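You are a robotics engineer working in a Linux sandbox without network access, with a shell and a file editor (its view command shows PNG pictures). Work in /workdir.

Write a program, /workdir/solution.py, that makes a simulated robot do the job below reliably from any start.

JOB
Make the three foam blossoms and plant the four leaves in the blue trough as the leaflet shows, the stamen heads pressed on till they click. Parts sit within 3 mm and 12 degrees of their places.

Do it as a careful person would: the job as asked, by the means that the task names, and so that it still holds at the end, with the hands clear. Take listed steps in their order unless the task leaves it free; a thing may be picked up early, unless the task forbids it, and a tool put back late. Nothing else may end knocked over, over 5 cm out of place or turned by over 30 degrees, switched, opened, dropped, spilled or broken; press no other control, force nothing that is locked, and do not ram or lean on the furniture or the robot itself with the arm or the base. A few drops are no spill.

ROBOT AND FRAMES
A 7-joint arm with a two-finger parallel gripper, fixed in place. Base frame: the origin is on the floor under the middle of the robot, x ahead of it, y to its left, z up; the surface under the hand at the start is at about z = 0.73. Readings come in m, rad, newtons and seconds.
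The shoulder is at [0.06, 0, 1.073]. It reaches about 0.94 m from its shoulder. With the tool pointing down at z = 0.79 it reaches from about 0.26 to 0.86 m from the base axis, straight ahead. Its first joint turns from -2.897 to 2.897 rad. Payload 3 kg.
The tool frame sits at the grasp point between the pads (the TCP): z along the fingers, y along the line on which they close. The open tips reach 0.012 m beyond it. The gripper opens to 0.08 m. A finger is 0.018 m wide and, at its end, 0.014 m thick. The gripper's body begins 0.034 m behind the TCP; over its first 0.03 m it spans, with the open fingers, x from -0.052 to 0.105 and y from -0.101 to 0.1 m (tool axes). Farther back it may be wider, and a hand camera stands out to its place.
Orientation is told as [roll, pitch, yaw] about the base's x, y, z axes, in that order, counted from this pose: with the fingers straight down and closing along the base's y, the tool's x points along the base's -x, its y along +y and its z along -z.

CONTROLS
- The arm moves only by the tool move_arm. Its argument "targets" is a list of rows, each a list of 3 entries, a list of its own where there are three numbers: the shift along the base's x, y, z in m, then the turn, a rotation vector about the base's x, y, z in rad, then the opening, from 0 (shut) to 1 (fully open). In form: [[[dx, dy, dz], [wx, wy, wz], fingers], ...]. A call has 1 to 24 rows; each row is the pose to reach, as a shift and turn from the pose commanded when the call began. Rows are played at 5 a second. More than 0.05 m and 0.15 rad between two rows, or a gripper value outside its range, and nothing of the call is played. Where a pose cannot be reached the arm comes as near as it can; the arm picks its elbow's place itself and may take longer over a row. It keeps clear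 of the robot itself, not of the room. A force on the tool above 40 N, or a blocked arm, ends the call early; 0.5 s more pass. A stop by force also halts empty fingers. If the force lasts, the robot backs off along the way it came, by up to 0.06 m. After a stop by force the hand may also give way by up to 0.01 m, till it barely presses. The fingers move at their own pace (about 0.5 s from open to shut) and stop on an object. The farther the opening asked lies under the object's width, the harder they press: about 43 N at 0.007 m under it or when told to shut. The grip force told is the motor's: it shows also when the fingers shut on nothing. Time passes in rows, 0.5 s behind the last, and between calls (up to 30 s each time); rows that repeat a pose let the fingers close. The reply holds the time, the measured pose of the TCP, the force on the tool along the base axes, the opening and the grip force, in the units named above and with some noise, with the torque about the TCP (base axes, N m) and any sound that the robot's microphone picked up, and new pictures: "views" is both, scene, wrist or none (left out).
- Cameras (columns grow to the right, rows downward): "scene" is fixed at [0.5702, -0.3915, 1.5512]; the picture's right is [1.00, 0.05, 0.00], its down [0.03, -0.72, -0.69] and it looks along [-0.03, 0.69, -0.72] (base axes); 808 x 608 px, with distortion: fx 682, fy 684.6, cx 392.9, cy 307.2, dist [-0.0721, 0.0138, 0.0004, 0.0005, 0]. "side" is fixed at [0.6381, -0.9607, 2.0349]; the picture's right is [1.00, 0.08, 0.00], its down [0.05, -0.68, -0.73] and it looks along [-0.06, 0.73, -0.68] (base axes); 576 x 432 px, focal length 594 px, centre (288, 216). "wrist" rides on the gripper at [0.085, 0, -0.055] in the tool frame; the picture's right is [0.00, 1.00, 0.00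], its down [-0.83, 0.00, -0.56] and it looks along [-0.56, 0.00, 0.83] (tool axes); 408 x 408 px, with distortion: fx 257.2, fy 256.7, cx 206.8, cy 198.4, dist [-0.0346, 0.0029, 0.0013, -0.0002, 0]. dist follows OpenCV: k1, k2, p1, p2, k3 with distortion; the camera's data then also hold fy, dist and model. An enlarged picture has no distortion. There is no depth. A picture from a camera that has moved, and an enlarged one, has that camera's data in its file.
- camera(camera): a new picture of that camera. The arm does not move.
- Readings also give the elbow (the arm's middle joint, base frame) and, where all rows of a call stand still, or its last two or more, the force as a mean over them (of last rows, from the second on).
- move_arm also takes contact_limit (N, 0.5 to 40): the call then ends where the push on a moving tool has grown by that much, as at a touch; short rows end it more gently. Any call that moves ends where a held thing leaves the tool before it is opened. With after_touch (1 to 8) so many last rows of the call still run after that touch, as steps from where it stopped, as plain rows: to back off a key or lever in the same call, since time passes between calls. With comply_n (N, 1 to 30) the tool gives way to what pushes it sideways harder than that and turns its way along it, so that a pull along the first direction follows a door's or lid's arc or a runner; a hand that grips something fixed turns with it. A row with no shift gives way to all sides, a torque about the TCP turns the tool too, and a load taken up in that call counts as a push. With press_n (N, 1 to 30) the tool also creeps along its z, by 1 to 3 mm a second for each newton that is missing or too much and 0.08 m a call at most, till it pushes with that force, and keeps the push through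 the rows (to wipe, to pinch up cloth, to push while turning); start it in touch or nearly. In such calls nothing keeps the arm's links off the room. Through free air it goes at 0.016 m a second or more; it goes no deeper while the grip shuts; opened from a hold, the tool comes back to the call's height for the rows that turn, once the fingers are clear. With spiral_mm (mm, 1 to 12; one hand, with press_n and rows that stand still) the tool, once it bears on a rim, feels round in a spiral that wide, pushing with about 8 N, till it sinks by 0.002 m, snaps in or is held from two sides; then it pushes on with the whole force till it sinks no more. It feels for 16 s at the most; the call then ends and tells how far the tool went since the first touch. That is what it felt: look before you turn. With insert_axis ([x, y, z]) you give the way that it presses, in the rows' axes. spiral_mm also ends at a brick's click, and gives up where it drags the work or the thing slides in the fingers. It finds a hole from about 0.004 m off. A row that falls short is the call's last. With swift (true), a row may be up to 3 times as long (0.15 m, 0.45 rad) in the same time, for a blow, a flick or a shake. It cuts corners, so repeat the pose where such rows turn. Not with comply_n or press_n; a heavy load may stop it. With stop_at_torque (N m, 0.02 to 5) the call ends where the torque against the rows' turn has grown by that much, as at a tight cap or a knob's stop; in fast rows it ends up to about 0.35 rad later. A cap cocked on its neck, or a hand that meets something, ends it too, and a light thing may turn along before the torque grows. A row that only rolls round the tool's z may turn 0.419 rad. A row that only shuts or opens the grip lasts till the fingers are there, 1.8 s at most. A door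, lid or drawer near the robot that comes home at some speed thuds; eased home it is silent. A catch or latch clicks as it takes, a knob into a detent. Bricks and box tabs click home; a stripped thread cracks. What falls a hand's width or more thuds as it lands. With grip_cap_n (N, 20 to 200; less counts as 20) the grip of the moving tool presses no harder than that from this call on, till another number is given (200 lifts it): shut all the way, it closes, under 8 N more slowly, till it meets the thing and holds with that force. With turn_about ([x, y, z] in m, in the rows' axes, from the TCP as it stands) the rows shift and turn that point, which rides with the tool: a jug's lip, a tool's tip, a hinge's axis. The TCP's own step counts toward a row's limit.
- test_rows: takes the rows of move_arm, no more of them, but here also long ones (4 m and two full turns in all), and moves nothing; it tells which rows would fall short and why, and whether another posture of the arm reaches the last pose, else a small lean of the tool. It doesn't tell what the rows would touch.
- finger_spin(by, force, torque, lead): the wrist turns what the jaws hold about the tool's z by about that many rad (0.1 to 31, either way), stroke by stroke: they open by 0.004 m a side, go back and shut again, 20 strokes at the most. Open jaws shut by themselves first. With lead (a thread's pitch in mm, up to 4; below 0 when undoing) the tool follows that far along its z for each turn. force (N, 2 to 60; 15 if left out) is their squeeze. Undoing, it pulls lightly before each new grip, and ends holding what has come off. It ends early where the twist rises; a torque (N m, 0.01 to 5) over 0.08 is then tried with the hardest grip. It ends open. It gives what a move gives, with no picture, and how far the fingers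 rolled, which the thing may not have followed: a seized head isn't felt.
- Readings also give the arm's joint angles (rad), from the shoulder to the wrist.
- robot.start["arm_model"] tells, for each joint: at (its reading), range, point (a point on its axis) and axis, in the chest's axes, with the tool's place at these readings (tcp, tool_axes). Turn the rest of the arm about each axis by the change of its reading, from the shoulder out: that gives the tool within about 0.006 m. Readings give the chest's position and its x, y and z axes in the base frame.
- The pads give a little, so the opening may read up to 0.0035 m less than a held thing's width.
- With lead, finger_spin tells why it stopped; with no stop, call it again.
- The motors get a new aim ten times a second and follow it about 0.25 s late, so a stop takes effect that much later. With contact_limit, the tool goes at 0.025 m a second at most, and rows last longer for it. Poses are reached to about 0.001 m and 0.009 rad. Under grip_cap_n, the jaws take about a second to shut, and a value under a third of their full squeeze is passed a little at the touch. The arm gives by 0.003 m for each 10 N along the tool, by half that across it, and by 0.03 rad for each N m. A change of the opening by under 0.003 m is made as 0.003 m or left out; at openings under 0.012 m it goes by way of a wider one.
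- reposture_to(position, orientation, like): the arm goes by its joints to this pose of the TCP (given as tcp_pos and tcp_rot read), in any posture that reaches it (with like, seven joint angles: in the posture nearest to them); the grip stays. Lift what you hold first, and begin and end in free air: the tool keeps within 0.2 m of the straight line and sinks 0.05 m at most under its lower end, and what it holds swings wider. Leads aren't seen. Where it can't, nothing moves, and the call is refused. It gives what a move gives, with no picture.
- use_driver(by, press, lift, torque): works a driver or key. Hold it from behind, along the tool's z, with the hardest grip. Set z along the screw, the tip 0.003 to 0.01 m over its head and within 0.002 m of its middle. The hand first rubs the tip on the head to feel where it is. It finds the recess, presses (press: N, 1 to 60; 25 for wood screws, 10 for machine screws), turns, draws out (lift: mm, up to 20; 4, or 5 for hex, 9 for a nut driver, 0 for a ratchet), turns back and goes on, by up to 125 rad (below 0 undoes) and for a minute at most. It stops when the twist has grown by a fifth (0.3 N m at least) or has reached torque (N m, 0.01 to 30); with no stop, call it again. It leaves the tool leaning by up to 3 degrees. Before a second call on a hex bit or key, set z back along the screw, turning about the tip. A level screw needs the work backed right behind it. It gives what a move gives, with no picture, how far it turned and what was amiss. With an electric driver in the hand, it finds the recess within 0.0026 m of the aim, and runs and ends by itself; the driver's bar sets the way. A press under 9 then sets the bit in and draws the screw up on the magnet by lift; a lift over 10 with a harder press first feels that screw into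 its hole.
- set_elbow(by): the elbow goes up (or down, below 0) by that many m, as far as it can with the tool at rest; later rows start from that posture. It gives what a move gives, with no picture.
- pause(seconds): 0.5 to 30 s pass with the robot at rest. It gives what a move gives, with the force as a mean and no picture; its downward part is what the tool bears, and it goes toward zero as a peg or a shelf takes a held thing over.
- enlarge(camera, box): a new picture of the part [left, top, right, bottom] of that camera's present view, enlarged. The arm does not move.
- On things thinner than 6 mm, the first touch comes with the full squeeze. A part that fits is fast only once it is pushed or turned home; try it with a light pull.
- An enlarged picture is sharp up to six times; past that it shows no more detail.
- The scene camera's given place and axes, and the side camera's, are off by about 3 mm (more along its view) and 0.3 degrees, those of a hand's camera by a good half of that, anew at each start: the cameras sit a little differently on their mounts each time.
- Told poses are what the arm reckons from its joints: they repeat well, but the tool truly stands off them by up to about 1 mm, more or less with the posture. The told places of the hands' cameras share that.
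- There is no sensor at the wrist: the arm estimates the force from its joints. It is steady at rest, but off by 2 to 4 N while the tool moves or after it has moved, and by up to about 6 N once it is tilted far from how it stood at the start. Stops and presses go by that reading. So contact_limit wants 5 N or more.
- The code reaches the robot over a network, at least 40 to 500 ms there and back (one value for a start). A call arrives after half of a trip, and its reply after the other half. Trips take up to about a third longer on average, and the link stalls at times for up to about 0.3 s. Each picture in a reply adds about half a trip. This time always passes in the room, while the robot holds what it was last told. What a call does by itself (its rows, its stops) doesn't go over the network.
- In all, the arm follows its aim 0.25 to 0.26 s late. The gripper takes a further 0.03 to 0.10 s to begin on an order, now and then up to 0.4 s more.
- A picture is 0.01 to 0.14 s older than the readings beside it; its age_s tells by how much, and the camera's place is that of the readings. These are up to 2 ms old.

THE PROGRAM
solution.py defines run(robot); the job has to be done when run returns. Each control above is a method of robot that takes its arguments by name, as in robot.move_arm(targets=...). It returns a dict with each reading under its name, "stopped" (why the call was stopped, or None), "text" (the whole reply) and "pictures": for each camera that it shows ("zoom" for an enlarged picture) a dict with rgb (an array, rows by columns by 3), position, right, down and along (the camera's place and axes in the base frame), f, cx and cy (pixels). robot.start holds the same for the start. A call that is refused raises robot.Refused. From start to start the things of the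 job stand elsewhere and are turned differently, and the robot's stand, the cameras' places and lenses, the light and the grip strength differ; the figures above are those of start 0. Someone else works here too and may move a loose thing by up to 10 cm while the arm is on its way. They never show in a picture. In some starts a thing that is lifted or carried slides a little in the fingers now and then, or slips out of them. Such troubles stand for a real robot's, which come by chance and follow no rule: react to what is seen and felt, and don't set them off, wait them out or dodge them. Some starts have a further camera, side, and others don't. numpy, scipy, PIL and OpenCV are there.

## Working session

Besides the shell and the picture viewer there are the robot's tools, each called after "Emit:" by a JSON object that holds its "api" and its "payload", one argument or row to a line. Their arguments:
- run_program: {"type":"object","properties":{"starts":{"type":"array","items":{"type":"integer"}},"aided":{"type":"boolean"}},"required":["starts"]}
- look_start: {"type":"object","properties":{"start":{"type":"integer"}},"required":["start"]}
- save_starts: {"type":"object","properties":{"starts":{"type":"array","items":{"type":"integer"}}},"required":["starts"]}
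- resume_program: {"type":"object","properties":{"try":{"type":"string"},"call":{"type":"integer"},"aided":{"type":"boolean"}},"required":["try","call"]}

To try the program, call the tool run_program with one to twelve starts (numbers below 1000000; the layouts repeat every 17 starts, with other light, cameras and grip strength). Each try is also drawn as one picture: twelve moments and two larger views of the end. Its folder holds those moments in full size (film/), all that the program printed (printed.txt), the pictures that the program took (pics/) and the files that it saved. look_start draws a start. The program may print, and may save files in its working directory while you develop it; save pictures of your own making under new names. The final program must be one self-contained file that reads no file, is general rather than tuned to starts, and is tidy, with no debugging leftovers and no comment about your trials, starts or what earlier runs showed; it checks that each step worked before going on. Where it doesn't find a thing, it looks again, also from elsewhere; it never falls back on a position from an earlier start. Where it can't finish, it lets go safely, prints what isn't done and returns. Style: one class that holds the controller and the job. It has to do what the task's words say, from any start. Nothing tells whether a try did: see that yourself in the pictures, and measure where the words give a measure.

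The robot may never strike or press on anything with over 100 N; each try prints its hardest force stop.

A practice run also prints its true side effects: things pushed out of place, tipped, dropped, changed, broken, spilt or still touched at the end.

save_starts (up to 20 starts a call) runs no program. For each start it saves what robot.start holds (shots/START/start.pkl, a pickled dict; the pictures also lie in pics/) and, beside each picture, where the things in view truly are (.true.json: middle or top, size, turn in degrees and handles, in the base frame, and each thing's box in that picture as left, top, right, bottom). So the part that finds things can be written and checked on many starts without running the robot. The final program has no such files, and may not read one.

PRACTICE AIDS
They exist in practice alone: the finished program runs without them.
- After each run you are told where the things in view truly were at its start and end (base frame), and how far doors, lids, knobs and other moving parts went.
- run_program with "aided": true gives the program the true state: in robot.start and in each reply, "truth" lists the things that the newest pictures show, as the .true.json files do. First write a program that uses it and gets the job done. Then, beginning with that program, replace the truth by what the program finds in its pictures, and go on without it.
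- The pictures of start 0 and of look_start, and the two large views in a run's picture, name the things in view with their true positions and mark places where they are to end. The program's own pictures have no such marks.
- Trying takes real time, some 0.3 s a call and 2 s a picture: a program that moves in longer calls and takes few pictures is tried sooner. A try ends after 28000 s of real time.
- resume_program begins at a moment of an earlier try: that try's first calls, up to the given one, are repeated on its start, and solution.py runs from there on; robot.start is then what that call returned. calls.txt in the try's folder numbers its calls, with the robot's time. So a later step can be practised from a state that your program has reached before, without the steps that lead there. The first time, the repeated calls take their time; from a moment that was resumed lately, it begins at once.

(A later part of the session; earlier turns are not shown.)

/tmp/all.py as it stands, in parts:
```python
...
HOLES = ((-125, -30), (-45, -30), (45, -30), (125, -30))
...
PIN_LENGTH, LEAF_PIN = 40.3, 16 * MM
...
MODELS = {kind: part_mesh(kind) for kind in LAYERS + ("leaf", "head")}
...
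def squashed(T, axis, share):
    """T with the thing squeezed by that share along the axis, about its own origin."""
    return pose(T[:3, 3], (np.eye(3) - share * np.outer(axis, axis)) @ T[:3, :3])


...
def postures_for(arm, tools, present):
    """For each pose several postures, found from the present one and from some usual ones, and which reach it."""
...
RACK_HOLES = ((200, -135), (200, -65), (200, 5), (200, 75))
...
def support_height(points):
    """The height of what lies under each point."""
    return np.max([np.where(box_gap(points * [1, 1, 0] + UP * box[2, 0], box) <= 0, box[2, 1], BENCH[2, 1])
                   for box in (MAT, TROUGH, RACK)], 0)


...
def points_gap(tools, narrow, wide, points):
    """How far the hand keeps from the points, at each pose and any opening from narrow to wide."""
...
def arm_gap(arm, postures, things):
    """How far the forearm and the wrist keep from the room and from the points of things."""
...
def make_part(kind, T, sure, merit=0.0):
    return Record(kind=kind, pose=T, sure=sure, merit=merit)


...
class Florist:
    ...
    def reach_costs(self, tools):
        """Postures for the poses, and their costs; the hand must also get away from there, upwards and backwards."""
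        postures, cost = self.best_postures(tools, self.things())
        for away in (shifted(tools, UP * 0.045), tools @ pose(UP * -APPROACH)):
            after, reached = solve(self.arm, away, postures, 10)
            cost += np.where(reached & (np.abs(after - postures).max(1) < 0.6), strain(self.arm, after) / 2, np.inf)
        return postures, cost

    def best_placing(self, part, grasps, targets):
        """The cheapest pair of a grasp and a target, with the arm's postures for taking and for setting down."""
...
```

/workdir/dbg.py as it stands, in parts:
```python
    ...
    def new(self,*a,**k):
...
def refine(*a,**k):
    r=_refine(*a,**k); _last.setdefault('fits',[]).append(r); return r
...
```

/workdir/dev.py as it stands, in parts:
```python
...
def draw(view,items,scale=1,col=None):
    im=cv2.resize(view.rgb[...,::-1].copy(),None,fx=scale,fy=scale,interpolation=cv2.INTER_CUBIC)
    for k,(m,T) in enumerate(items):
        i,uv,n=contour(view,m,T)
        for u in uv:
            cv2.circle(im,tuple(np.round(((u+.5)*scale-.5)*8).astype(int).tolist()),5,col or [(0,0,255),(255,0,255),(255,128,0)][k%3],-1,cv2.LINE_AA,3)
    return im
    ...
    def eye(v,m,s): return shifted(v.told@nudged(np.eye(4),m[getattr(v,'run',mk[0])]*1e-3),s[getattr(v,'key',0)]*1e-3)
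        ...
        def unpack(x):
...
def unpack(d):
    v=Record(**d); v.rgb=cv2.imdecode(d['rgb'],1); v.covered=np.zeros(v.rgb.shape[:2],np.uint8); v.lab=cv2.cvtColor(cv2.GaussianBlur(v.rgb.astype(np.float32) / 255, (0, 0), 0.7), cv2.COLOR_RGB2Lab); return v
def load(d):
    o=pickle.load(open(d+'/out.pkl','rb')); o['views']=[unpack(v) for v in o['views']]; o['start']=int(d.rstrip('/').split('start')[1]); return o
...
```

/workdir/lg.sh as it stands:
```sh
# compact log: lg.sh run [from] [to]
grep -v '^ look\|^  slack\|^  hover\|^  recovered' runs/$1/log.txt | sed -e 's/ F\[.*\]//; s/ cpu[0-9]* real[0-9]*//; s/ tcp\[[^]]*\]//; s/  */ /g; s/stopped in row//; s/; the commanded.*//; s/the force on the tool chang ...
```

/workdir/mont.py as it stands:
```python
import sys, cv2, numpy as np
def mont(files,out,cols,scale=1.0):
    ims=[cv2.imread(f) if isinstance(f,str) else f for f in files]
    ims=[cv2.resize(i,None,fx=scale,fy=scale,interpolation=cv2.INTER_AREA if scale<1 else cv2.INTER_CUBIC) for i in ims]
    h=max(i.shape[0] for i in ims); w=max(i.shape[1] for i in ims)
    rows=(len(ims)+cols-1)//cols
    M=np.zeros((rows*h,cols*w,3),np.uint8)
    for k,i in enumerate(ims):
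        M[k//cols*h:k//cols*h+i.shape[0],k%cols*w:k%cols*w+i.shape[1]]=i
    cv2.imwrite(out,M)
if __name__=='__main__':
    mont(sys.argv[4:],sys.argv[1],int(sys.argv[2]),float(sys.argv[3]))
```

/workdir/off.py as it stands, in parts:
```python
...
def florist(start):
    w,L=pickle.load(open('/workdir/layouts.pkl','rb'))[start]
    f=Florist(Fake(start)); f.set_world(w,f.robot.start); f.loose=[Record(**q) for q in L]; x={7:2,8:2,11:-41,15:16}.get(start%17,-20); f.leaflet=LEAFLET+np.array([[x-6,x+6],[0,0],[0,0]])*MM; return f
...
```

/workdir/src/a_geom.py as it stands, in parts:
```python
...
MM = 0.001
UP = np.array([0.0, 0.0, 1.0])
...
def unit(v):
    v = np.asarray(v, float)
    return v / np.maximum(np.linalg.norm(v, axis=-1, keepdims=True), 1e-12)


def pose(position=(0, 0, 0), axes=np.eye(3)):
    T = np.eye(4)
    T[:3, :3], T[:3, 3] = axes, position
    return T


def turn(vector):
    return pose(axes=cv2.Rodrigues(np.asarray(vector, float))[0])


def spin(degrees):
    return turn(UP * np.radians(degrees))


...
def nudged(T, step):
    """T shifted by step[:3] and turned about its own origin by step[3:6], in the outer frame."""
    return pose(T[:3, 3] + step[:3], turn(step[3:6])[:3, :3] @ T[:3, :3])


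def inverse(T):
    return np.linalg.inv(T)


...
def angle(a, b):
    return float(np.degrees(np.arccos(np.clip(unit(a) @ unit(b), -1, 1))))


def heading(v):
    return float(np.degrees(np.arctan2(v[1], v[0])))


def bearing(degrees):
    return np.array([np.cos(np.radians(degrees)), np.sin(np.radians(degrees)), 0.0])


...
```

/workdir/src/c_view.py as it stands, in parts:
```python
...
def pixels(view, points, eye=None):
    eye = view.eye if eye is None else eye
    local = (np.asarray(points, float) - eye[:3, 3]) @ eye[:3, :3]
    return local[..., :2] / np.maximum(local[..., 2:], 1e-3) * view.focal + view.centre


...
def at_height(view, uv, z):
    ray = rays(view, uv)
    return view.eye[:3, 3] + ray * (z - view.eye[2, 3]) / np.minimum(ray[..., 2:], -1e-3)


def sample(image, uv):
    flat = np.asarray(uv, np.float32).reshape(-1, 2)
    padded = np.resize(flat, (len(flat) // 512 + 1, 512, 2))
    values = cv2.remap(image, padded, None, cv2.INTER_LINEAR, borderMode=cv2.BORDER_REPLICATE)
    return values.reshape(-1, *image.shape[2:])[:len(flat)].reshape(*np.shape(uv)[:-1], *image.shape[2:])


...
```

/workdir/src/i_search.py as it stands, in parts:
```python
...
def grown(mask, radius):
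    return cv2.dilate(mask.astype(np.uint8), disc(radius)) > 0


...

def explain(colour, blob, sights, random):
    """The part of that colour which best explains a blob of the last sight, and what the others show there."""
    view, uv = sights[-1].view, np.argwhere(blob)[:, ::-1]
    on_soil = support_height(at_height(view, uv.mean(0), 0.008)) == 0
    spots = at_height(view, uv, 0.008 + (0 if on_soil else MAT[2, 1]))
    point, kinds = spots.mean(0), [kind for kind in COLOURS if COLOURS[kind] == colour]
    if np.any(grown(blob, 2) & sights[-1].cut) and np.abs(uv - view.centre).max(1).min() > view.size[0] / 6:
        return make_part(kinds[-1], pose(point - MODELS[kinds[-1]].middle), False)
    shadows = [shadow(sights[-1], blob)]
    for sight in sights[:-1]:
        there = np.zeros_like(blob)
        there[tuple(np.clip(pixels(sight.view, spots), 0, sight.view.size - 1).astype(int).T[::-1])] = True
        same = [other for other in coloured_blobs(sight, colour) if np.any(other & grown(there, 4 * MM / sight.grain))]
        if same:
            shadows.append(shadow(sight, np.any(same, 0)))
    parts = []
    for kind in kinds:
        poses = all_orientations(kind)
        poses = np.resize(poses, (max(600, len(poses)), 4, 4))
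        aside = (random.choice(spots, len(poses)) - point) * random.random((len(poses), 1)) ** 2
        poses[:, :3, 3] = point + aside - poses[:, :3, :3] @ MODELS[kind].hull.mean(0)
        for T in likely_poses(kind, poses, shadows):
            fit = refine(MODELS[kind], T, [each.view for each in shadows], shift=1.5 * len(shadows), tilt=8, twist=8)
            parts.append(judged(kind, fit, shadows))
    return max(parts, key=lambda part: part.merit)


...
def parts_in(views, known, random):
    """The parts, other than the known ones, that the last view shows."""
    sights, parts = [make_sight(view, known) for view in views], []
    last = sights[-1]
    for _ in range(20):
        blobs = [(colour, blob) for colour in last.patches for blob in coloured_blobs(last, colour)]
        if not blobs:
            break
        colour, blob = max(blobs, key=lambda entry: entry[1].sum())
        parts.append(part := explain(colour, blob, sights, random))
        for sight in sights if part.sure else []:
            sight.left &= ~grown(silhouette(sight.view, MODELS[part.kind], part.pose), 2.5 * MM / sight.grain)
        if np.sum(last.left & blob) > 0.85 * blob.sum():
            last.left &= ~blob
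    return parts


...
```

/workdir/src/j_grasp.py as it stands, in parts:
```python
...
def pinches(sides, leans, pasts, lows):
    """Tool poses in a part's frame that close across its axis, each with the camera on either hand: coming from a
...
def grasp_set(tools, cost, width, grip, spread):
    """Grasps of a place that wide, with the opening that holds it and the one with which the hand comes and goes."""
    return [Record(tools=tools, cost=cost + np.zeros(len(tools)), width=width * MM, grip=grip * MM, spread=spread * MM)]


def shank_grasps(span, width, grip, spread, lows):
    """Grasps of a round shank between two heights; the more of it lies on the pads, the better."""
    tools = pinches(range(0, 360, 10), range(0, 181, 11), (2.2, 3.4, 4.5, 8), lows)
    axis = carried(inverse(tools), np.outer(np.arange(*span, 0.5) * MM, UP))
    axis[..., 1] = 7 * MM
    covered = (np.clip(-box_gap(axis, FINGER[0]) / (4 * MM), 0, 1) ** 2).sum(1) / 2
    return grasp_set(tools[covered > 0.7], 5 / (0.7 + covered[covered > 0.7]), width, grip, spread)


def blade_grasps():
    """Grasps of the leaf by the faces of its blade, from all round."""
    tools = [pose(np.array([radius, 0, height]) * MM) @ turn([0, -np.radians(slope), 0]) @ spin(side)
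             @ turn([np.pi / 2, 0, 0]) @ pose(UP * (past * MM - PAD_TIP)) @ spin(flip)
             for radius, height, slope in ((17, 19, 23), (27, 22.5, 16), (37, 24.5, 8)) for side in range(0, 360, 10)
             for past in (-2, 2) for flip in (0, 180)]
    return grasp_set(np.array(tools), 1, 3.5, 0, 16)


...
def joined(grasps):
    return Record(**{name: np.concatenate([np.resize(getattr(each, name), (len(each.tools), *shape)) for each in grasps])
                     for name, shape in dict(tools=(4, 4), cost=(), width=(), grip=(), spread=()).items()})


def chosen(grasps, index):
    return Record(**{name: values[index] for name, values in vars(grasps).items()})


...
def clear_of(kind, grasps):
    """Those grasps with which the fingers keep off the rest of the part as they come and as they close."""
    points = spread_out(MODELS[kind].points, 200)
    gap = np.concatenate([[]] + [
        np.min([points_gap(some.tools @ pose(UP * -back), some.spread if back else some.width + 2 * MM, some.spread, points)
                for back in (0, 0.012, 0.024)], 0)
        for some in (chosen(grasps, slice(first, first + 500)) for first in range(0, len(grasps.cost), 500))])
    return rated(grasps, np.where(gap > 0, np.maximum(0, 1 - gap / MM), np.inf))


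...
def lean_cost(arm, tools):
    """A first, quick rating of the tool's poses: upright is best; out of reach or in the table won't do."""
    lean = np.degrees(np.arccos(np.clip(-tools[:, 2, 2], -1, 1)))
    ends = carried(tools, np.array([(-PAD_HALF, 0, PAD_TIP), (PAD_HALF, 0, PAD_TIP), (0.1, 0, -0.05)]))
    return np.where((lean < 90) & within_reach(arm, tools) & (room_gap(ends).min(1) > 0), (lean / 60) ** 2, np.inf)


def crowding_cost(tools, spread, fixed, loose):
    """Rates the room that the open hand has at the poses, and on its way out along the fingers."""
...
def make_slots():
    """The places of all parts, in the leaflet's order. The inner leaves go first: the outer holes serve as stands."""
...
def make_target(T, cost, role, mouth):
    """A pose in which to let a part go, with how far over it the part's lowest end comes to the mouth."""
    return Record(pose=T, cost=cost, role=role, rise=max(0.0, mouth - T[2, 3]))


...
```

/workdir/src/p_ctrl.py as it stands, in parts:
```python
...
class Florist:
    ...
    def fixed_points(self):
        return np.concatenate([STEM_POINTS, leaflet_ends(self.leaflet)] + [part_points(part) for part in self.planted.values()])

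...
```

View /workdir/v/a.png

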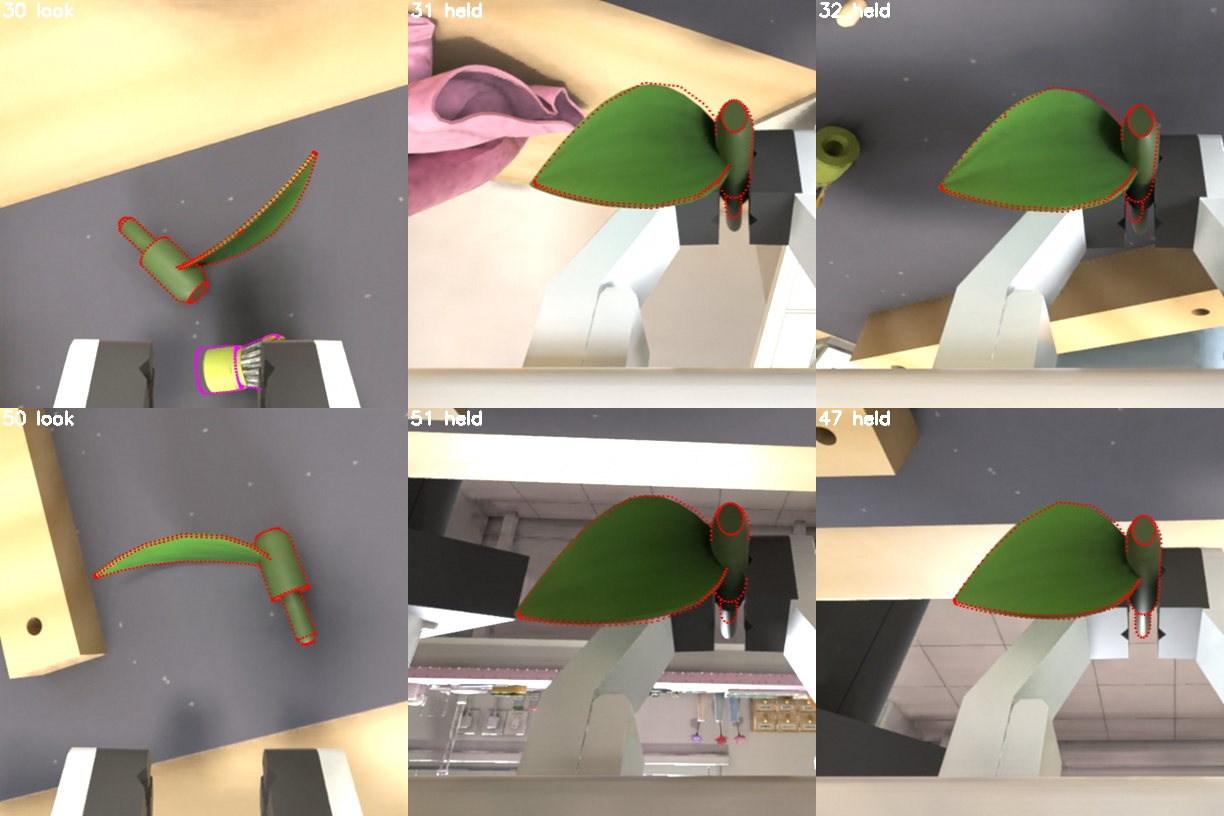

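```bash
cd /workdir && cat > chk16.py <<'E'
from dev import *
ims=[]
for n in (31,35,47,51,55):
    d,Ts=pickle.load(open('runs/028_start16/d%03d.pkl'%n,'rb')); v=unpack(d); T=Ts[0]; ax=v.tool[:3,1]
    U,S,Vt=np.linalg.svd(T[:3,:3]); T=pose(T[:3,3],U@Vt)
    res=[]
    for name in ('close','x','mid'):
      best=None
      for tip in (-.5,-.35,-.2,0,.2):
        for roll in (-.2,0,.2):
          for dx in (-3,0,3):
            G=nudged(T,np.r_[v.tool[:3,0]*dx*MM,ax*tip])@turn([0,0,roll])
            for it in range(2):
                x=G[:3,0]*np.sign(G[:3,0]@ax)
                a={'close':ax,'x':x,'mid':unit(x+ax)}[name]
                f=refine(MODELS['leaf'],G,[v],shift=(2,2,2),tilt=8,twist=8,axis=a,squash=.4,squash_doubt=.06); G=f.pose
            if best is None or f.fit>best[0].fit: best=(f,a)
      f,a=best; H=inverse(v.tool)@f.pose
      print(n,name,'fit%.2f sq%.2f'%(f.fit,f.squash),np.round(H[:3,3]/MM,1),'axis',np.round(H[:3,2],2),'x',np.round(H[:3,0],2))
      if name!='mid' and n in(31,47,51): ims.append(draw(v,[(MODELS['leaf'],squashed(f.pose,a,f.squash))],2)[100:560,150:800])
cv2.imwrite('v/a.png',np.vstack([np.hstack(ims[k:k+2]) for k in (0,2,4)]))
E
python chk16.py
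```

```text
31 close fit0.80 sq0.40 [-1.3  0.1  3.8] axis [1.   0.01 0.01] x [ 0.01 -0.94 -0.35]
31 x fit0.81 sq0.30 [-5.6  1.1 11.6] axis [ 0.98 -0.05 -0.17] x [-0.11 -0.91 -0.39]
31 mid fit0.89 sq0.36 [-2.2  0.2  5.9] axis [ 1.   -0.01 -0.06] x [-0.03 -0.93 -0.37]
35 close fit0.87 sq0.40 [-1.5  0.1  7. ] axis [ 1.    0.02 -0.08] x [-0.01 -0.92 -0.39]
35 x fit0.74 sq0.32 [-3.7  0.9 13.1] axis [ 0.96 -0.09 -0.25] x [-0.19 -0.89 -0.42]
35 mid fit0.93 sq0.39 [-1.   0.1  6.7] axis [ 1.    0.01 -0.09] x [-0.03 -0.92 -0.4 ]
47 close fit0.79 sq0.41 [-2.   0.1  5.9] axis [ 1.    0.01 -0.01] x [ 0.   -0.94 -0.35]
47 x fit0.69 sq0.37 [-3.3  0.9 11.3] axis [ 0.98 -0.08 -0.17] x [-0.15 -0.9  -0.42]
47 mid fit0.87 sq0.36 [-4.   0.1  9.2] axis [ 1.   -0.   -0.09] x [-0.04 -0.92 -0.39]
51 close fit0.88 sq0.38 [-1.4  0.1  4.4] axis [1.   0.02 0.02] x [ 0.02 -0.9  -0.44]
51 x fit0.61 sq0.28 [-4.2  2.5 10.8] axis [ 0.98 -0.16 -0.14] x [-0.21 -0.87 -0.44]
51 mid fit0.72 sq0.30 [-4.5  0.9  9.5] axis [ 0.99 -0.05 -0.09] x [-0.09 -0.9  -0.43]
55 close fit0.78 sq0.39 [-1.1 -0.2  7.3] axis [ 0.99  0.04 -0.13] x [-0.02 -0.89 -0.45]
55 x fit0.66 sq0.29 [-2.1  2.9 12.3] axis [ 0.93 -0.17 -0.32] x [-0.3  -0.87 -0.4 ]
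55 mid fit0.84 sq0.33 [-2.6  0.6 11.9] axis [ 0.96 -0.07 -0.28] x [-0.18 -0.9  -0.4 ]
```

View /workdir/v/a.png

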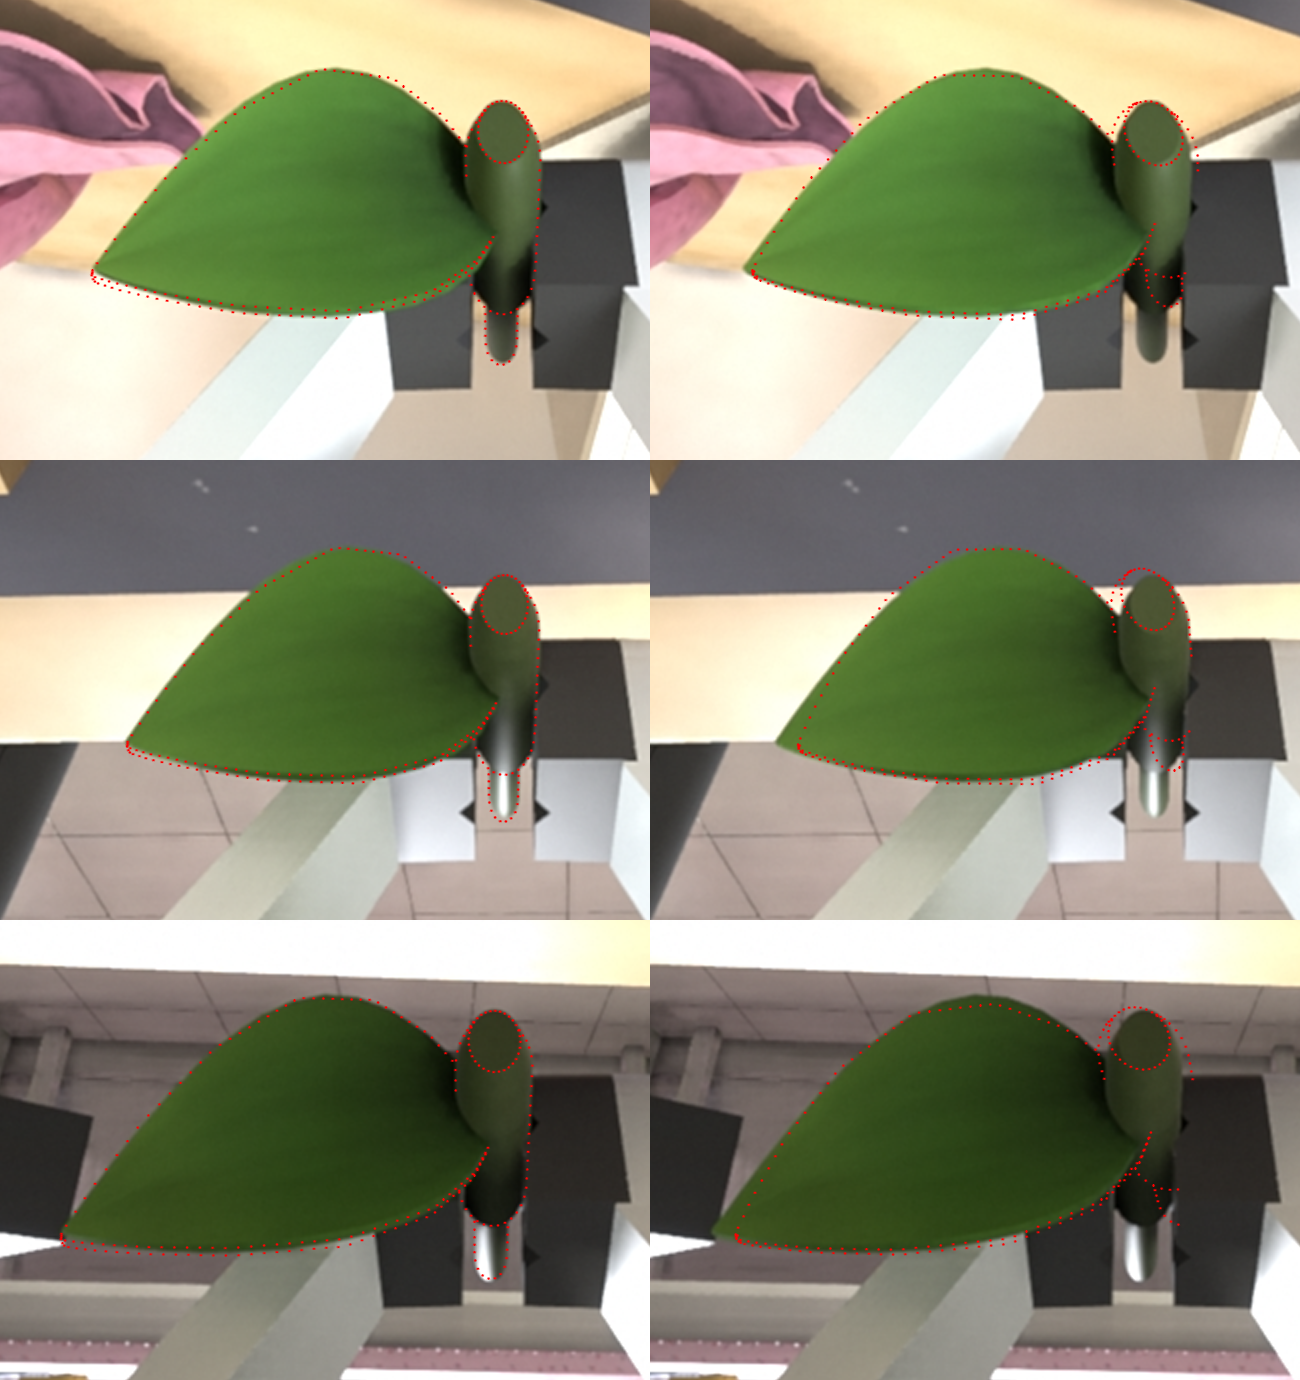

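```bash
cd /workdir
sh lg.sh 028_start16 60 75; grep -h REFUSED runs/028*/log.txt | cut -c1-420 | head -5; grep -n "stand\|leaf?" runs/028_start12/log.txt | head -8 | cut -c1-200
cat > chk17.py <<'E'
from off import *
import multiprocessing as mp
def tg(holes,tilt):
    out=[]
    for hole in holes:
        for yaw in range(0,360,15):
            for side in (-1,1):
                out.append(make_target(pose(np.array(hole)*MM)@spin(yaw)@turn(bearing(side*110+90)*np.radians(tilt))@pose(UP*.0092),0,'stand',LEAF_PIN))
    return out
def one(start):
    f=florist(start); slots=make_slots(); txt='%2d'%start
    for stage,holes in ((0,[(x,y,0) for x,y in HOLES]),(2,[(-125,-30,0),(125,-30,0)]),(3,[(125,-30,0)]),(4,[(x,y,-22) for x,y in RACK_HOLES])):
        f.planted={s.name:make_part(s.kind,s.pose,True) for s in slots[:min(3,stage)]}; txt+=' |'
        for side in (-70,70):
            G=pinches(side,90,5,-7.3); G=G[G[:,2,0]>0]; part=make_part('leaf',np.eye(4),True); f.held=part; txt+='  '
            for tilt in (0,6,12):
                r=f.best_placing(part,Record(tools=G,cost=np.zeros(1),spread=np.array([.021])),tg(holes,tilt))
                txt+=' %3.1f'%r.cost if r else '  - '
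    return txt
for r in mp.Pool(2).imap(one,range(17)): print(r,flush=True)
E
export OMP_NUM_THREADS=1 OPENBLAS_NUM_THREADS=1; python chk17.py
```

```text
 plan 0.8s xyz[-175.7 -4.2 -33.7] yaw126.0 tilt90.3 -> rest xyz[-258.5 -12. -31.8] yaw180.0 tilt90.0 c14.1 G [43.9 12.1 25.5] th86 ln10 w4
 !! study_held the leaf can't be made out in the fingers | #456 ln10 w1.4 g21.7 fit0.50 n15 sq0.50 d063
== leaf 1 #465 ln34 w16.6 g0.0
 plan 2.1s xyz[-254.6 -33.2 -34. ] yaw149.6 tilt90.4 -> rest xyz[-354.7 -15.9 -31.8] yaw120.0 tilt90.0 c13.4 G [2.7 7.3 2.6] th88 ln3 w12
 held moved1.6 [-2.5 -0.1 7.1] xyz[-254.9 -33.2 10.7] yaw147.4 tilt91.2 fit0.79 n15 sq0.38 d067 #489 ln3 w6.1 g22.0
 held moved2.4 [-2.6 -1.1 6.8] xyz[-259.9 -12.5 -22.1] yaw173.5 tilt91.8 fit0.70 n15 sq0.41 d068 #494 ln4 w6.5 g21.9
 held moved0.9 [-2.6 -0.6 6.8] xyz[-258.2 -12.3 -23.1] yaw-178.5 tilt90.2 fit0.66 n15 sq0.38 d069 #497 ln6 w6.5 g22.1
 lower True #499 ln5 w6.5 g21.8
== leaf 1 #501 ln5 w21.2 g0.1
 plan 0.9s xyz[-256.9 -11.1 -34.2] yaw-175.1 tilt90.2 -> stand xyz[-125. -30. 7.2] yaw100.0 tilt0.0 c8.6 G [3.4 9.4 6.3] th66 ln24 w12
 held moved1.8 [-1.2 -0.2 11.5] xyz[-257. -11.7 11.1] yaw179.7 tilt93.5 fit0.81 n1 sq0.38 d072 #523 ln24 w6.1 g22.2
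 held moved0.6 [-1.2 -0.1 11.2] xyz[-124.7 -30.4 24.6] yaw-179.7 tilt1.0 fit0.75 n15 sq0.39 d073 #530 ln70 w6.1 g21.6
 stop 536  5: touch
 held moved0.4 [-1.3 -0.2 11.3] xyz[-125.8 -31.1 13.4] yaw179.8 tilt0.3 fit0.79 n1 sq0.39 d074 #537 ln71 w6.1 g21.6
 lower True #538 ln71 w6.1 g21.9
== leaf 1 #540 ln71 w21.2 g0.0
    REFUSED 517 reposture_to it found no way there; nothing moved from [-0.712  0.539  0.616  2.065 -1.881 -0.002  0.429] to [-0.9778  0.6136  0.8118  2.1332 -2.1676 -0.3978  1.1093] [0.5893 0.0742 0.9335]
28: plan 0.9s xyz[286.8 -34.5 -34. ] yaw-109.7 tilt78.0 -> stand xyz[125.  -30.    7.2] yaw80.0 tilt0.0 c8.5 G [ -0.  -10.    6.3] th66 ln14 w12
33:  hover stand xyz[-124.8  -30.     8.6] yaw-80.0 tilt0.0
37: look2 2.9s [-121.  -54.   13.] small[-192  -66] small[ -70 -108] calyx[-199 -123] leaf?[-131  -57] ['d032', 'd033']
40: plan 1.2s xyz[329.2  95.6 -33.6] yaw168.0 tilt89.9 -> stand xyz[125.  -30.    5.6] yaw-160.0 tilt0.0 c12.2 G [3.1 8.6 6.2] th77 ln13 w12
53: plan 0.9s xyz[314.6  68.5 -33.1] yaw0.9 tilt90.4 -> stand xyz[125.  -30.    7.2] yaw-20.0 tilt0.0 c9.5 G [ 3.1 -8.6  4.6] th77 ln13 w12
58:  hover stand xyz[125.  -30.    5.4] yaw-20.0 tilt0.0
62: look2 3.7s [148. -39.  12.] leaf?[151 -42] head?[126 -31] large?[196  60] ['d049', 'd050']
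63: look1 2.9s [148. -39.  12.] small[  77 -114] head[293  31] head[335 -24] leaf?[147 -47] large?[186 -36] ['d051']
 0 |    -   -  2.2    -   -  2.2 |    -   -  2.2    -   -  2.2 |    -   -   -     -   -   -  |    -   -   -     -   -   - 
 1 |    -   -  2.1    -   -  2.1 |    -   -  2.1    -   -  2.1 |    -   -   -     -   -   -  |    -   -   -     -   -   - 
 2 |    -   -  2.1    -   -  2.1 |    -   -  2.1    -   -  2.1 |    -   -   -     -   -   -  |    -   -   -     -   -   - 
 3 |    -   -  2.2    -   -  2.2 |    -   -  2.2    -   -  2.2 |    -   -   -     -   -   -  |    -   -   -     -   -   - 
 4 |    -   -  2.1    -   -  2.1 |    -   -  2.1    -   -  2.1 |    -   -   -     -   -   -  |    -   -   -     -   -   - 
 5 |    -   -  2.1    -   -  2.1 |    -   -  2.1    -   -  2.1 |    -   -   -     -   -   -  |    -   -   -     -   -   - 
 6 |    -   -  15.0    -   -  16.8 |    -   -  15.6    -   -  16.8 |    -   -   -     -   -   -  |    -   -   -     -   -   - 
 7 |    -   -  2.2    -   -  2.2 |    -   -  2.2    -   -  2.2 |    -   -   -     -   -   -  |    -   -   -     -   -   - 
 8 |    -   -  2.2    -   -  2.3 |    -   -  2.2    -   -  4.0 |    -   -   -     -   -   -  |    -   -   -     -   -   - 
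 9 |    -   -  2.2    -   -  2.2 |    -   -  2.2    -   -  2.2 |    -   -   -     -   -   -  |    -   -   -     -   -   - 
10 |    -   -  2.2    -   -  2.2 |    -   -  2.2    -   -  2.2 |    -   -   -     -   -   -  |    -   -   -     -   -   - 
11 |    -   -  2.1    -   -  2.1 |    -   -  2.1    -   -  2.1 |    -   -   -     -   -   -  |    -   -   -     -   -   - 
12 |    -   -  2.3    -   -  2.2 |    -   -  2.4    -   -  2.3 |    -   -   -     -   -   -  |    -   -   -     -   -   - 
13 |    -   -  2.2    -   -  2.2 |    -   -  2.2    -   -  2.2 |    -   -   -     -   -   -  |    -   -   -     -   -   - 
14 |    -   -  2.3    -   -  4.7 |    -   -  2.3    -   -  4.7 |    -   -   -     -   -   -  |    -   -   -     -   -   - 
15 |    -   -  2.2    -   -  2.2 |    -   -  2.2    -   -  2.2 |    -   -   -     -   -   -  |    -   -   -     -   -   - 
16 |    -   -  2.2    -   -  2.2 |    -   -  2.2    -   -  2.2 |    -   -   -     -   -   -  |    -   -   -     -   -   - 
```

```bash
cd /workdir && cat > chk18.py <<'E'
from off import *
for start in (0,6,12):
  f=florist(start); slots=make_slots(); print('start',start,'base',f.arm.points[0]/MM); 
  if start==0: print(f.arm.limits, np.array(f.robot.start['arm_model']['range']).T)
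  G=pinches(70,90,5,-7.3); G=G[G[:,2,0]>0]
  for hole in ((-125,-30,0),(125,-30,0),(200,-135,-22)):
    for tilt in (0,6,12):
        T=np.array([pose(np.array(hole)*MM)@spin(yaw)@turn(bearing(-110+90)*np.radians(tilt))@pose(UP*.0092) for yaw in range(0,360,15)])@G
        lc=lean_cost(f.arm,T); cc=crowding_cost(T,np.full(len(T),.021),f.fixed_points(),np.zeros((0,3))); P,ok=postures_for(f.arm,T,f.posture); ag=arm_gap(f.arm,P.reshape(-1,7),f.fixed_points()).reshape(ok.shape); rc=f.reach_costs(T)[1]
        s=''
        for k in np.argsort([heading(t[:3,2])%360 for t in T]):
            s+=' %d:'%(heading(T[k][:3,2])%360)+('L' if np.isinf(lc[k]) else 'C' if np.isinf(cc[k]) else 'K' if not ok[k].any() else 'A%d'%(ag[k][ok[k]].max()/MM) if ag[k][ok[k]].max()<=0 else 'R' if np.isinf(rc[k]) else 'ok') if not np.isinf(lc[k]+cc[k]) else ''
        print(hole,tilt,s)
E
python chk18.py
```

```text
start 0 base [ -76.6532 -701.0412  296.5445]
[[-2.8023 -0.9    -2.8023  0.66   -2.8023 -0.516  -3.5877]
 [ 2.8023  1.6679  2.8023  2.9769  2.8023  2.5     2.0169]] [[-2.8623 -1.7279 -2.8623  0.1047 -2.8623 -0.576  -3.6477]
 [ 2.8623  1.7279  2.8623  3.0369  2.8623  3.1241  2.0769]]
(-125, -30, 0) 0 
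(-125, -30, 0) 6 
(-125, -30, 0) 12  9:ok 24:ok 40:ok 54:ok 70:ok 85:ok 355:ok
(125, -30, 0) 0 
(125, -30, 0) 6 
(125, -30, 0) 12  85:ok 100:ok
(200, -135, -22) 0 
(200, -135, -22) 6 
(200, -135, -22) 12 
start 6 base [-126.9306 -651.6263  295.5991]
(-125, -30, 0) 0 
(-125, -30, 0) 6 
(-125, -30, 0) 12  9:ok 24:ok 40:ok 54:ok 70:ok 85:R 355:ok
(125, -30, 0) 0 
(125, -30, 0) 6 
(125, -30, 0) 12  85:R 100:R
(200, -135, -22) 0 
(200, -135, -22) 6 
(200, -135, -22) 12 
start 12 base [ 122.8611 -552.6086  295.8137]
(-125, -30, 0) 0 
(-125, -30, 0) 6 
(-125, -30, 0) 12  9:ok 24:ok 40:ok 54:ok 70:ok 85:ok 355:ok
(125, -30, 0) 0 
(125, -30, 0) 6 
(125, -30, 0) 12  85:ok 100:ok
(200, -135, -22) 0 
(200, -135, -22) 6 
(200, -135, -22) 12 
```

```bash
cd /workdir && cat > chk17.py <<'E'
from off import *
import multiprocessing as mp
def tg(holes,tilt):
    out=[]
    for hole in holes:
        for yaw in range(0,360,15):
            for side in (-1,1):
                out.append(make_target(pose(np.array(hole)*MM)@spin(yaw)@turn(bearing(side*110+90)*np.radians(tilt))@pose(UP*(.0092+(tilt>12)*.0005)),0,'stand',LEAF_PIN))
    return out
def one(start):
    f=florist(start); slots=make_slots(); txt='%2d'%start
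    for k in range(4):
        f.planted={s.name:make_part(s.kind,s.pose,True) for s in slots[:4] if s.name!='leaf %d'%(k+1)}; txt+=' |'
        for side in (-70,70):
            G=pinches(side,90,5,-7.3); G=G[G[:,2,0]>0]; part=make_part('leaf',np.eye(4),True); f.held=part; txt+='  '
            for tilt in (9,12,16):
                r=f.best_placing(part,Record(tools=G,cost=np.zeros(1),spread=np.array([.021])),tg([(*HOLES[k],0)],tilt))
                txt+=' %3.0f'%r.cost if r else '  - '
    return txt
for r in mp.Pool(2).imap(one,range(17)): print(r,flush=True)
E
export OMP_NUM_THREADS=1 OPENBLAS_NUM_THREADS=1; python chk17.py
```

```text
 0 |     3   2   2     2   2   2 |    -   -   -     -   -   -  |    -   -   -     -   -   -  |    -   -    2    -   -    4
 1 |     2   2   2     3   2   2 |    -   -   -     -   -   -  |    -   -   -     -   -   -  |    -   -    2    -   -    4
 2 |     2   2   2     2   2   2 |    -   -   -     -   -   -  |    -   -   -     -   -   -  |    -   -    2    -   -    4
 3 |     6   2   2     6   2   2 |    -   -   -     -   -   -  |    -   -   -     -   -   -  |    -   -    2    -   -    4
 4 |     2   2   2     3   2   2 |    -   -   -     -   -   -  |    -   -   -     -   -   -  |    -   -    2    -   -    4
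 5 |     3   2   2    17   2   2 |    -   -   -     -   -   -  |    -   -   -     -   -   -  |    -   -    2    -   -    4
 6 |    -   16   3    -   17   2 |    -   -   -     -   -   -  |    -   -   -     -   -   -  |    -   -    3    -   -    4
 7 |     2   2   2     3   2   2 |    -   -   -     -   -   -  |    -   -   -     -   -   -  |    -   -    2    -   -    4
 8 |     2   2   2     9   4   2 |    -   -   -     -   -   -  |    -   -   -     -   -   -  |    -   -    2    -   -    4
 9 |     2   2   2     2   2   2 |    -   -   -     -   -   -  |    -   -   -     -   -   -  |    -   -    2    -   -    4
10 |     2   2   2     2   2   2 |    -   -   -     -   -   -  |    -   -   -     -   -   -  |    -   -    2    -   -    4
11 |     2   2   2     2   2   2 |    -   -   -     -   -   -  |    -   -   -     -   -   -  |    -   -    2    -   -    4
12 |    -    2   2     8   2   2 |    -   -   -     -   -   -  |    -   -   -     -   -   -  |    -   -    9    -   -   17
13 |     2   2   2     2   2   2 |    -   -   -     -   -   -  |    -   -   -     -   -   -  |    -   -    4    -   -    7
14 |     2   2   2     6   5   2 |    -   -   -     -   -   -  |    -   -   -     -   -   -  |    -   -   16    -   -   - 
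15 |     2   2   2     2   2   2 |    -   -   -     -   -   -  |    -   -   -     -   -   -  |    -   -    2    -   -    4
16 |     2   2   2     2   2   2 |    -   -   -     -   -   -  |    -   -   -     -   -   -  |    -   -    6    -   -    7
```

```bash
cd /workdir && python - <<'E'
import re
def sub(path, old, new):
    s=open(path).read(); assert s.count(old)==1,(path,old[:50],s.count(old)); open(path,'w').write(s.replace(old,new))
sub('src/i_search.py','''def explain(colour, blob, sights, random):
    """The part of that colour which best explains a blob of the last sight, and what the others show there."""
    view, uv = sights[-1].view, np.argwhere(blob)[:, ::-1]
    on_soil = support_height(at_height(view, uv.mean(0), 0.008)) == 0
    spots = at_height(view, uv, 0.008 + (0 if on_soil else MAT[2, 1]))
''','''def blob_heights(colour, blob, sights):
    """Where a blob of the last sight may lie: on what is under it, or where the others show the same colour."""
    view, uv = sights[-1].view, np.argwhere(blob)[::5, ::-1]
    on_soil = support_height(at_height(view, uv.mean(0), 0.008)) == 0
    heights = np.r_[0.008 + (0 if on_soil else MAT[2, 1]), np.arange(-0.04, 0.09, 0.004)]
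    shares = np.zeros(len(heights))
    for sight in sights[:-1]:
        alike = np.pad(grown(sight.left & sight.patches[colour], 2 * MM / sight.grain)[1:-1, 1:-1], 1).astype(np.float32)
        shares += [sample(alike, pixels(sight.view, at_height(view, uv, z))).mean() for z in heights]
    best = shares.argmax()
    return heights[[0, best]] if shares[best] > shares[0] + 0.15 and abs(heights[best] - heights[0]) > 0.01 else heights[:1]


def explain(colour, blob, height, sights, random):
    """The part of that colour which best explains a blob of the last sight, and what the others show there."""
    view, uv = sights[-1].view, np.argwhere(blob)[:, ::-1]
    spots = at_height(view, uv, height)
''')
sub('src/i_search.py','''        parts.append(part := explain(colour, blob, sights, random))
''','''        part = max((explain(colour, blob, height, sights, random) for height in blob_heights(colour, blob, sights)),
                   key=lambda part: (part.sure, part.merit))
        parts.append(part)
''')
E
cat > sub.py <<'E'
def sub(path, old, new):
    s=open(path).read(); assert s.count(old)==1,(path,old[:50],s.count(old)); open(path,'w').write(s.replace(old,new))
def subdef(path, name, new):
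    import re
    s=open(path).read(); m=re.search(r'^( *)def %s\(.*?(?=^\n+\1(?:def |# ---)|^\n\n\S|\Z)'%name,s,re.S|re.M); assert m,name
    open(path,'w').write(s[:m.start()]+new.lstrip('\n')+s[m.end():])
E
cat > chk19.py <<'E'
from dev import *
ims=[]
for ns in ((32,33),(49,50)):
    V=[unpack(pickle.load(open('runs/028_start12/d%03d.pkl'%n,'rb'))[0]) for n in ns]; t=time.time()
    P=parts_in(V,[],np.random.default_rng(0))
    for p in P: print(p.kind,p.sure,np.round(p.pose[:3,3]/MM,1),'yaw%.0f tilt%.0f'%(heading(p.pose[:3,0]),angle(p.pose[:3,2],UP)),round(p.merit))
    print(time.time()-t)
    ims+=[draw(v,[(MODELS[p.kind],p.pose) for p in P if p.sure]) for v in V]
cv2.imwrite('v/a.png',np.hstack(ims))
E
python chk19.py
```

```text
leaf True [-125.1  -30.8    0.4] yaw-107 tilt5 2522
small False [ -76.5 -107.7  -39.6] yaw0 tilt0 0
small False [-194.   -64.1  -39.6] yaw0 tilt0 0
leaf False [-222.4 -125.6  -36.9] yaw0 tilt0 0
4.756756782531738
leaf True [125.6 -30.2   0.5] yaw-35 tilt5 2269
5.141633987426758
```

View /workdir/v/a.png

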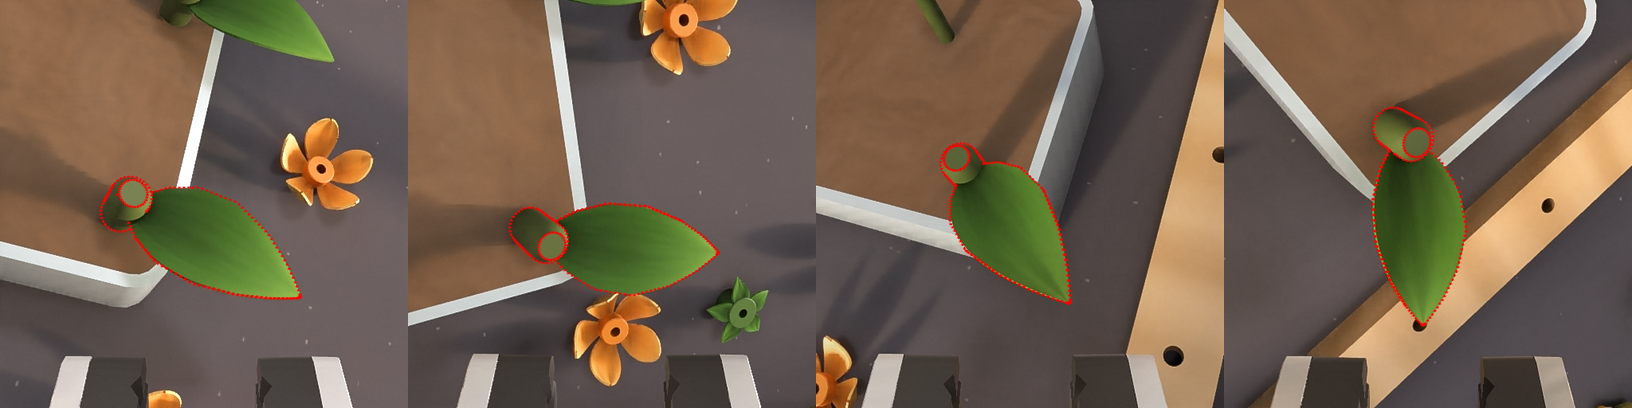

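```bash
cd /workdir && grep -h "no free way\|no place to look\|out of reach" runs/02[5-8]*/log.txt | cut -c1-200 | head; python - <<'E'
from sub import *
sub('src/j_grasp.py','range(0, 181, 11), (2.2, 3.4, 4.5, 8), lows)','range(0, 181, 10), (2.2, 3.4, 4.8, 8), lows)')
sub('src/j_grasp.py','return grasp_set(np.array(tools), 1, 3.5, 0, 16)','return grasp_set(np.array(tools), 1, 1.5, 0, 16)')
sub('src/j_grasp.py','''def blade_grasps():''','''def stalk_grasps():
    """Grasps of the leaf's shank with which the fingers keep off the blade even as they sink into the foam."""
    grasps = joined(shank_grasps((0, 17), 12, 0, 21, (-17, -14, -11, -9.6, -8.4, -7.2, -5, -3, 1, 3, 6)))
    points = MODELS["leaf"].points
    radius = np.linalg.norm(points[:, :2], axis=1)
    root = points[(radius > 4.9 * MM) & (radius < 0.012) & (np.abs(radius - 6 * MM) > 0.2 * MM) & (points[:, 0] > 0)
                  & (points[:, 2] > 0.01) & (points[:, 2] < 0.0168)]
    return chosen(grasps, points_gap(grasps.tools, 6.3 * MM, 0.012, root) > 0)


def blade_grasps():''')
sub('src/j_grasp.py','''some.spread if back else some.width + 2 * MM, some.spread, points)''','''some.spread if back else closed[first:first + 500], some.spread, points)''')
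E
sed -n '/^def clear_of/,/^def lean_cost/p' src/j_grasp.py
```

```text
def clear_of(kind, grasps):
    """Those grasps with which the fingers keep off the rest of the part as they come and as they close."""
    points = spread_out(MODELS[kind].points, 200)
    gap = np.concatenate([[]] + [
        np.min([points_gap(some.tools @ pose(UP * -back), some.spread if back else closed[first:first + 500], some.spread, points)
                for back in (0, 0.012, 0.024)], 0)
        for some in (chosen(grasps, slice(first, first + 500)) for first in range(0, len(grasps.cost), 500))])
    return rated(grasps, np.where(gap > 0, np.maximum(0, 1 - gap / MM), np.inf))


GRASPS = dict(
    calyx=joined(rim_grasps(0, 3.2, 32.6, 26.5, 1)), large=joined(rim_grasps(90, 4, 56.5, 47)),
    medium=joined(rim_grasps(90, 6, 47, 39)), small=joined(rim_grasps(90, 7, 38.3, 31)),
    leaf=clear_of("leaf", joined(shank_grasps((0, 17), 12, 0, 21, (-17, -14, -11, -8, -6.6, -5, -3, 1, 3, 6))
                                 + blade_grasps())),
    head=joined(shank_grasps((11, 23), 17, 14.8, 25, (0, 3, 6, 9, 11))))


def lean_cost(arm, tools):
```

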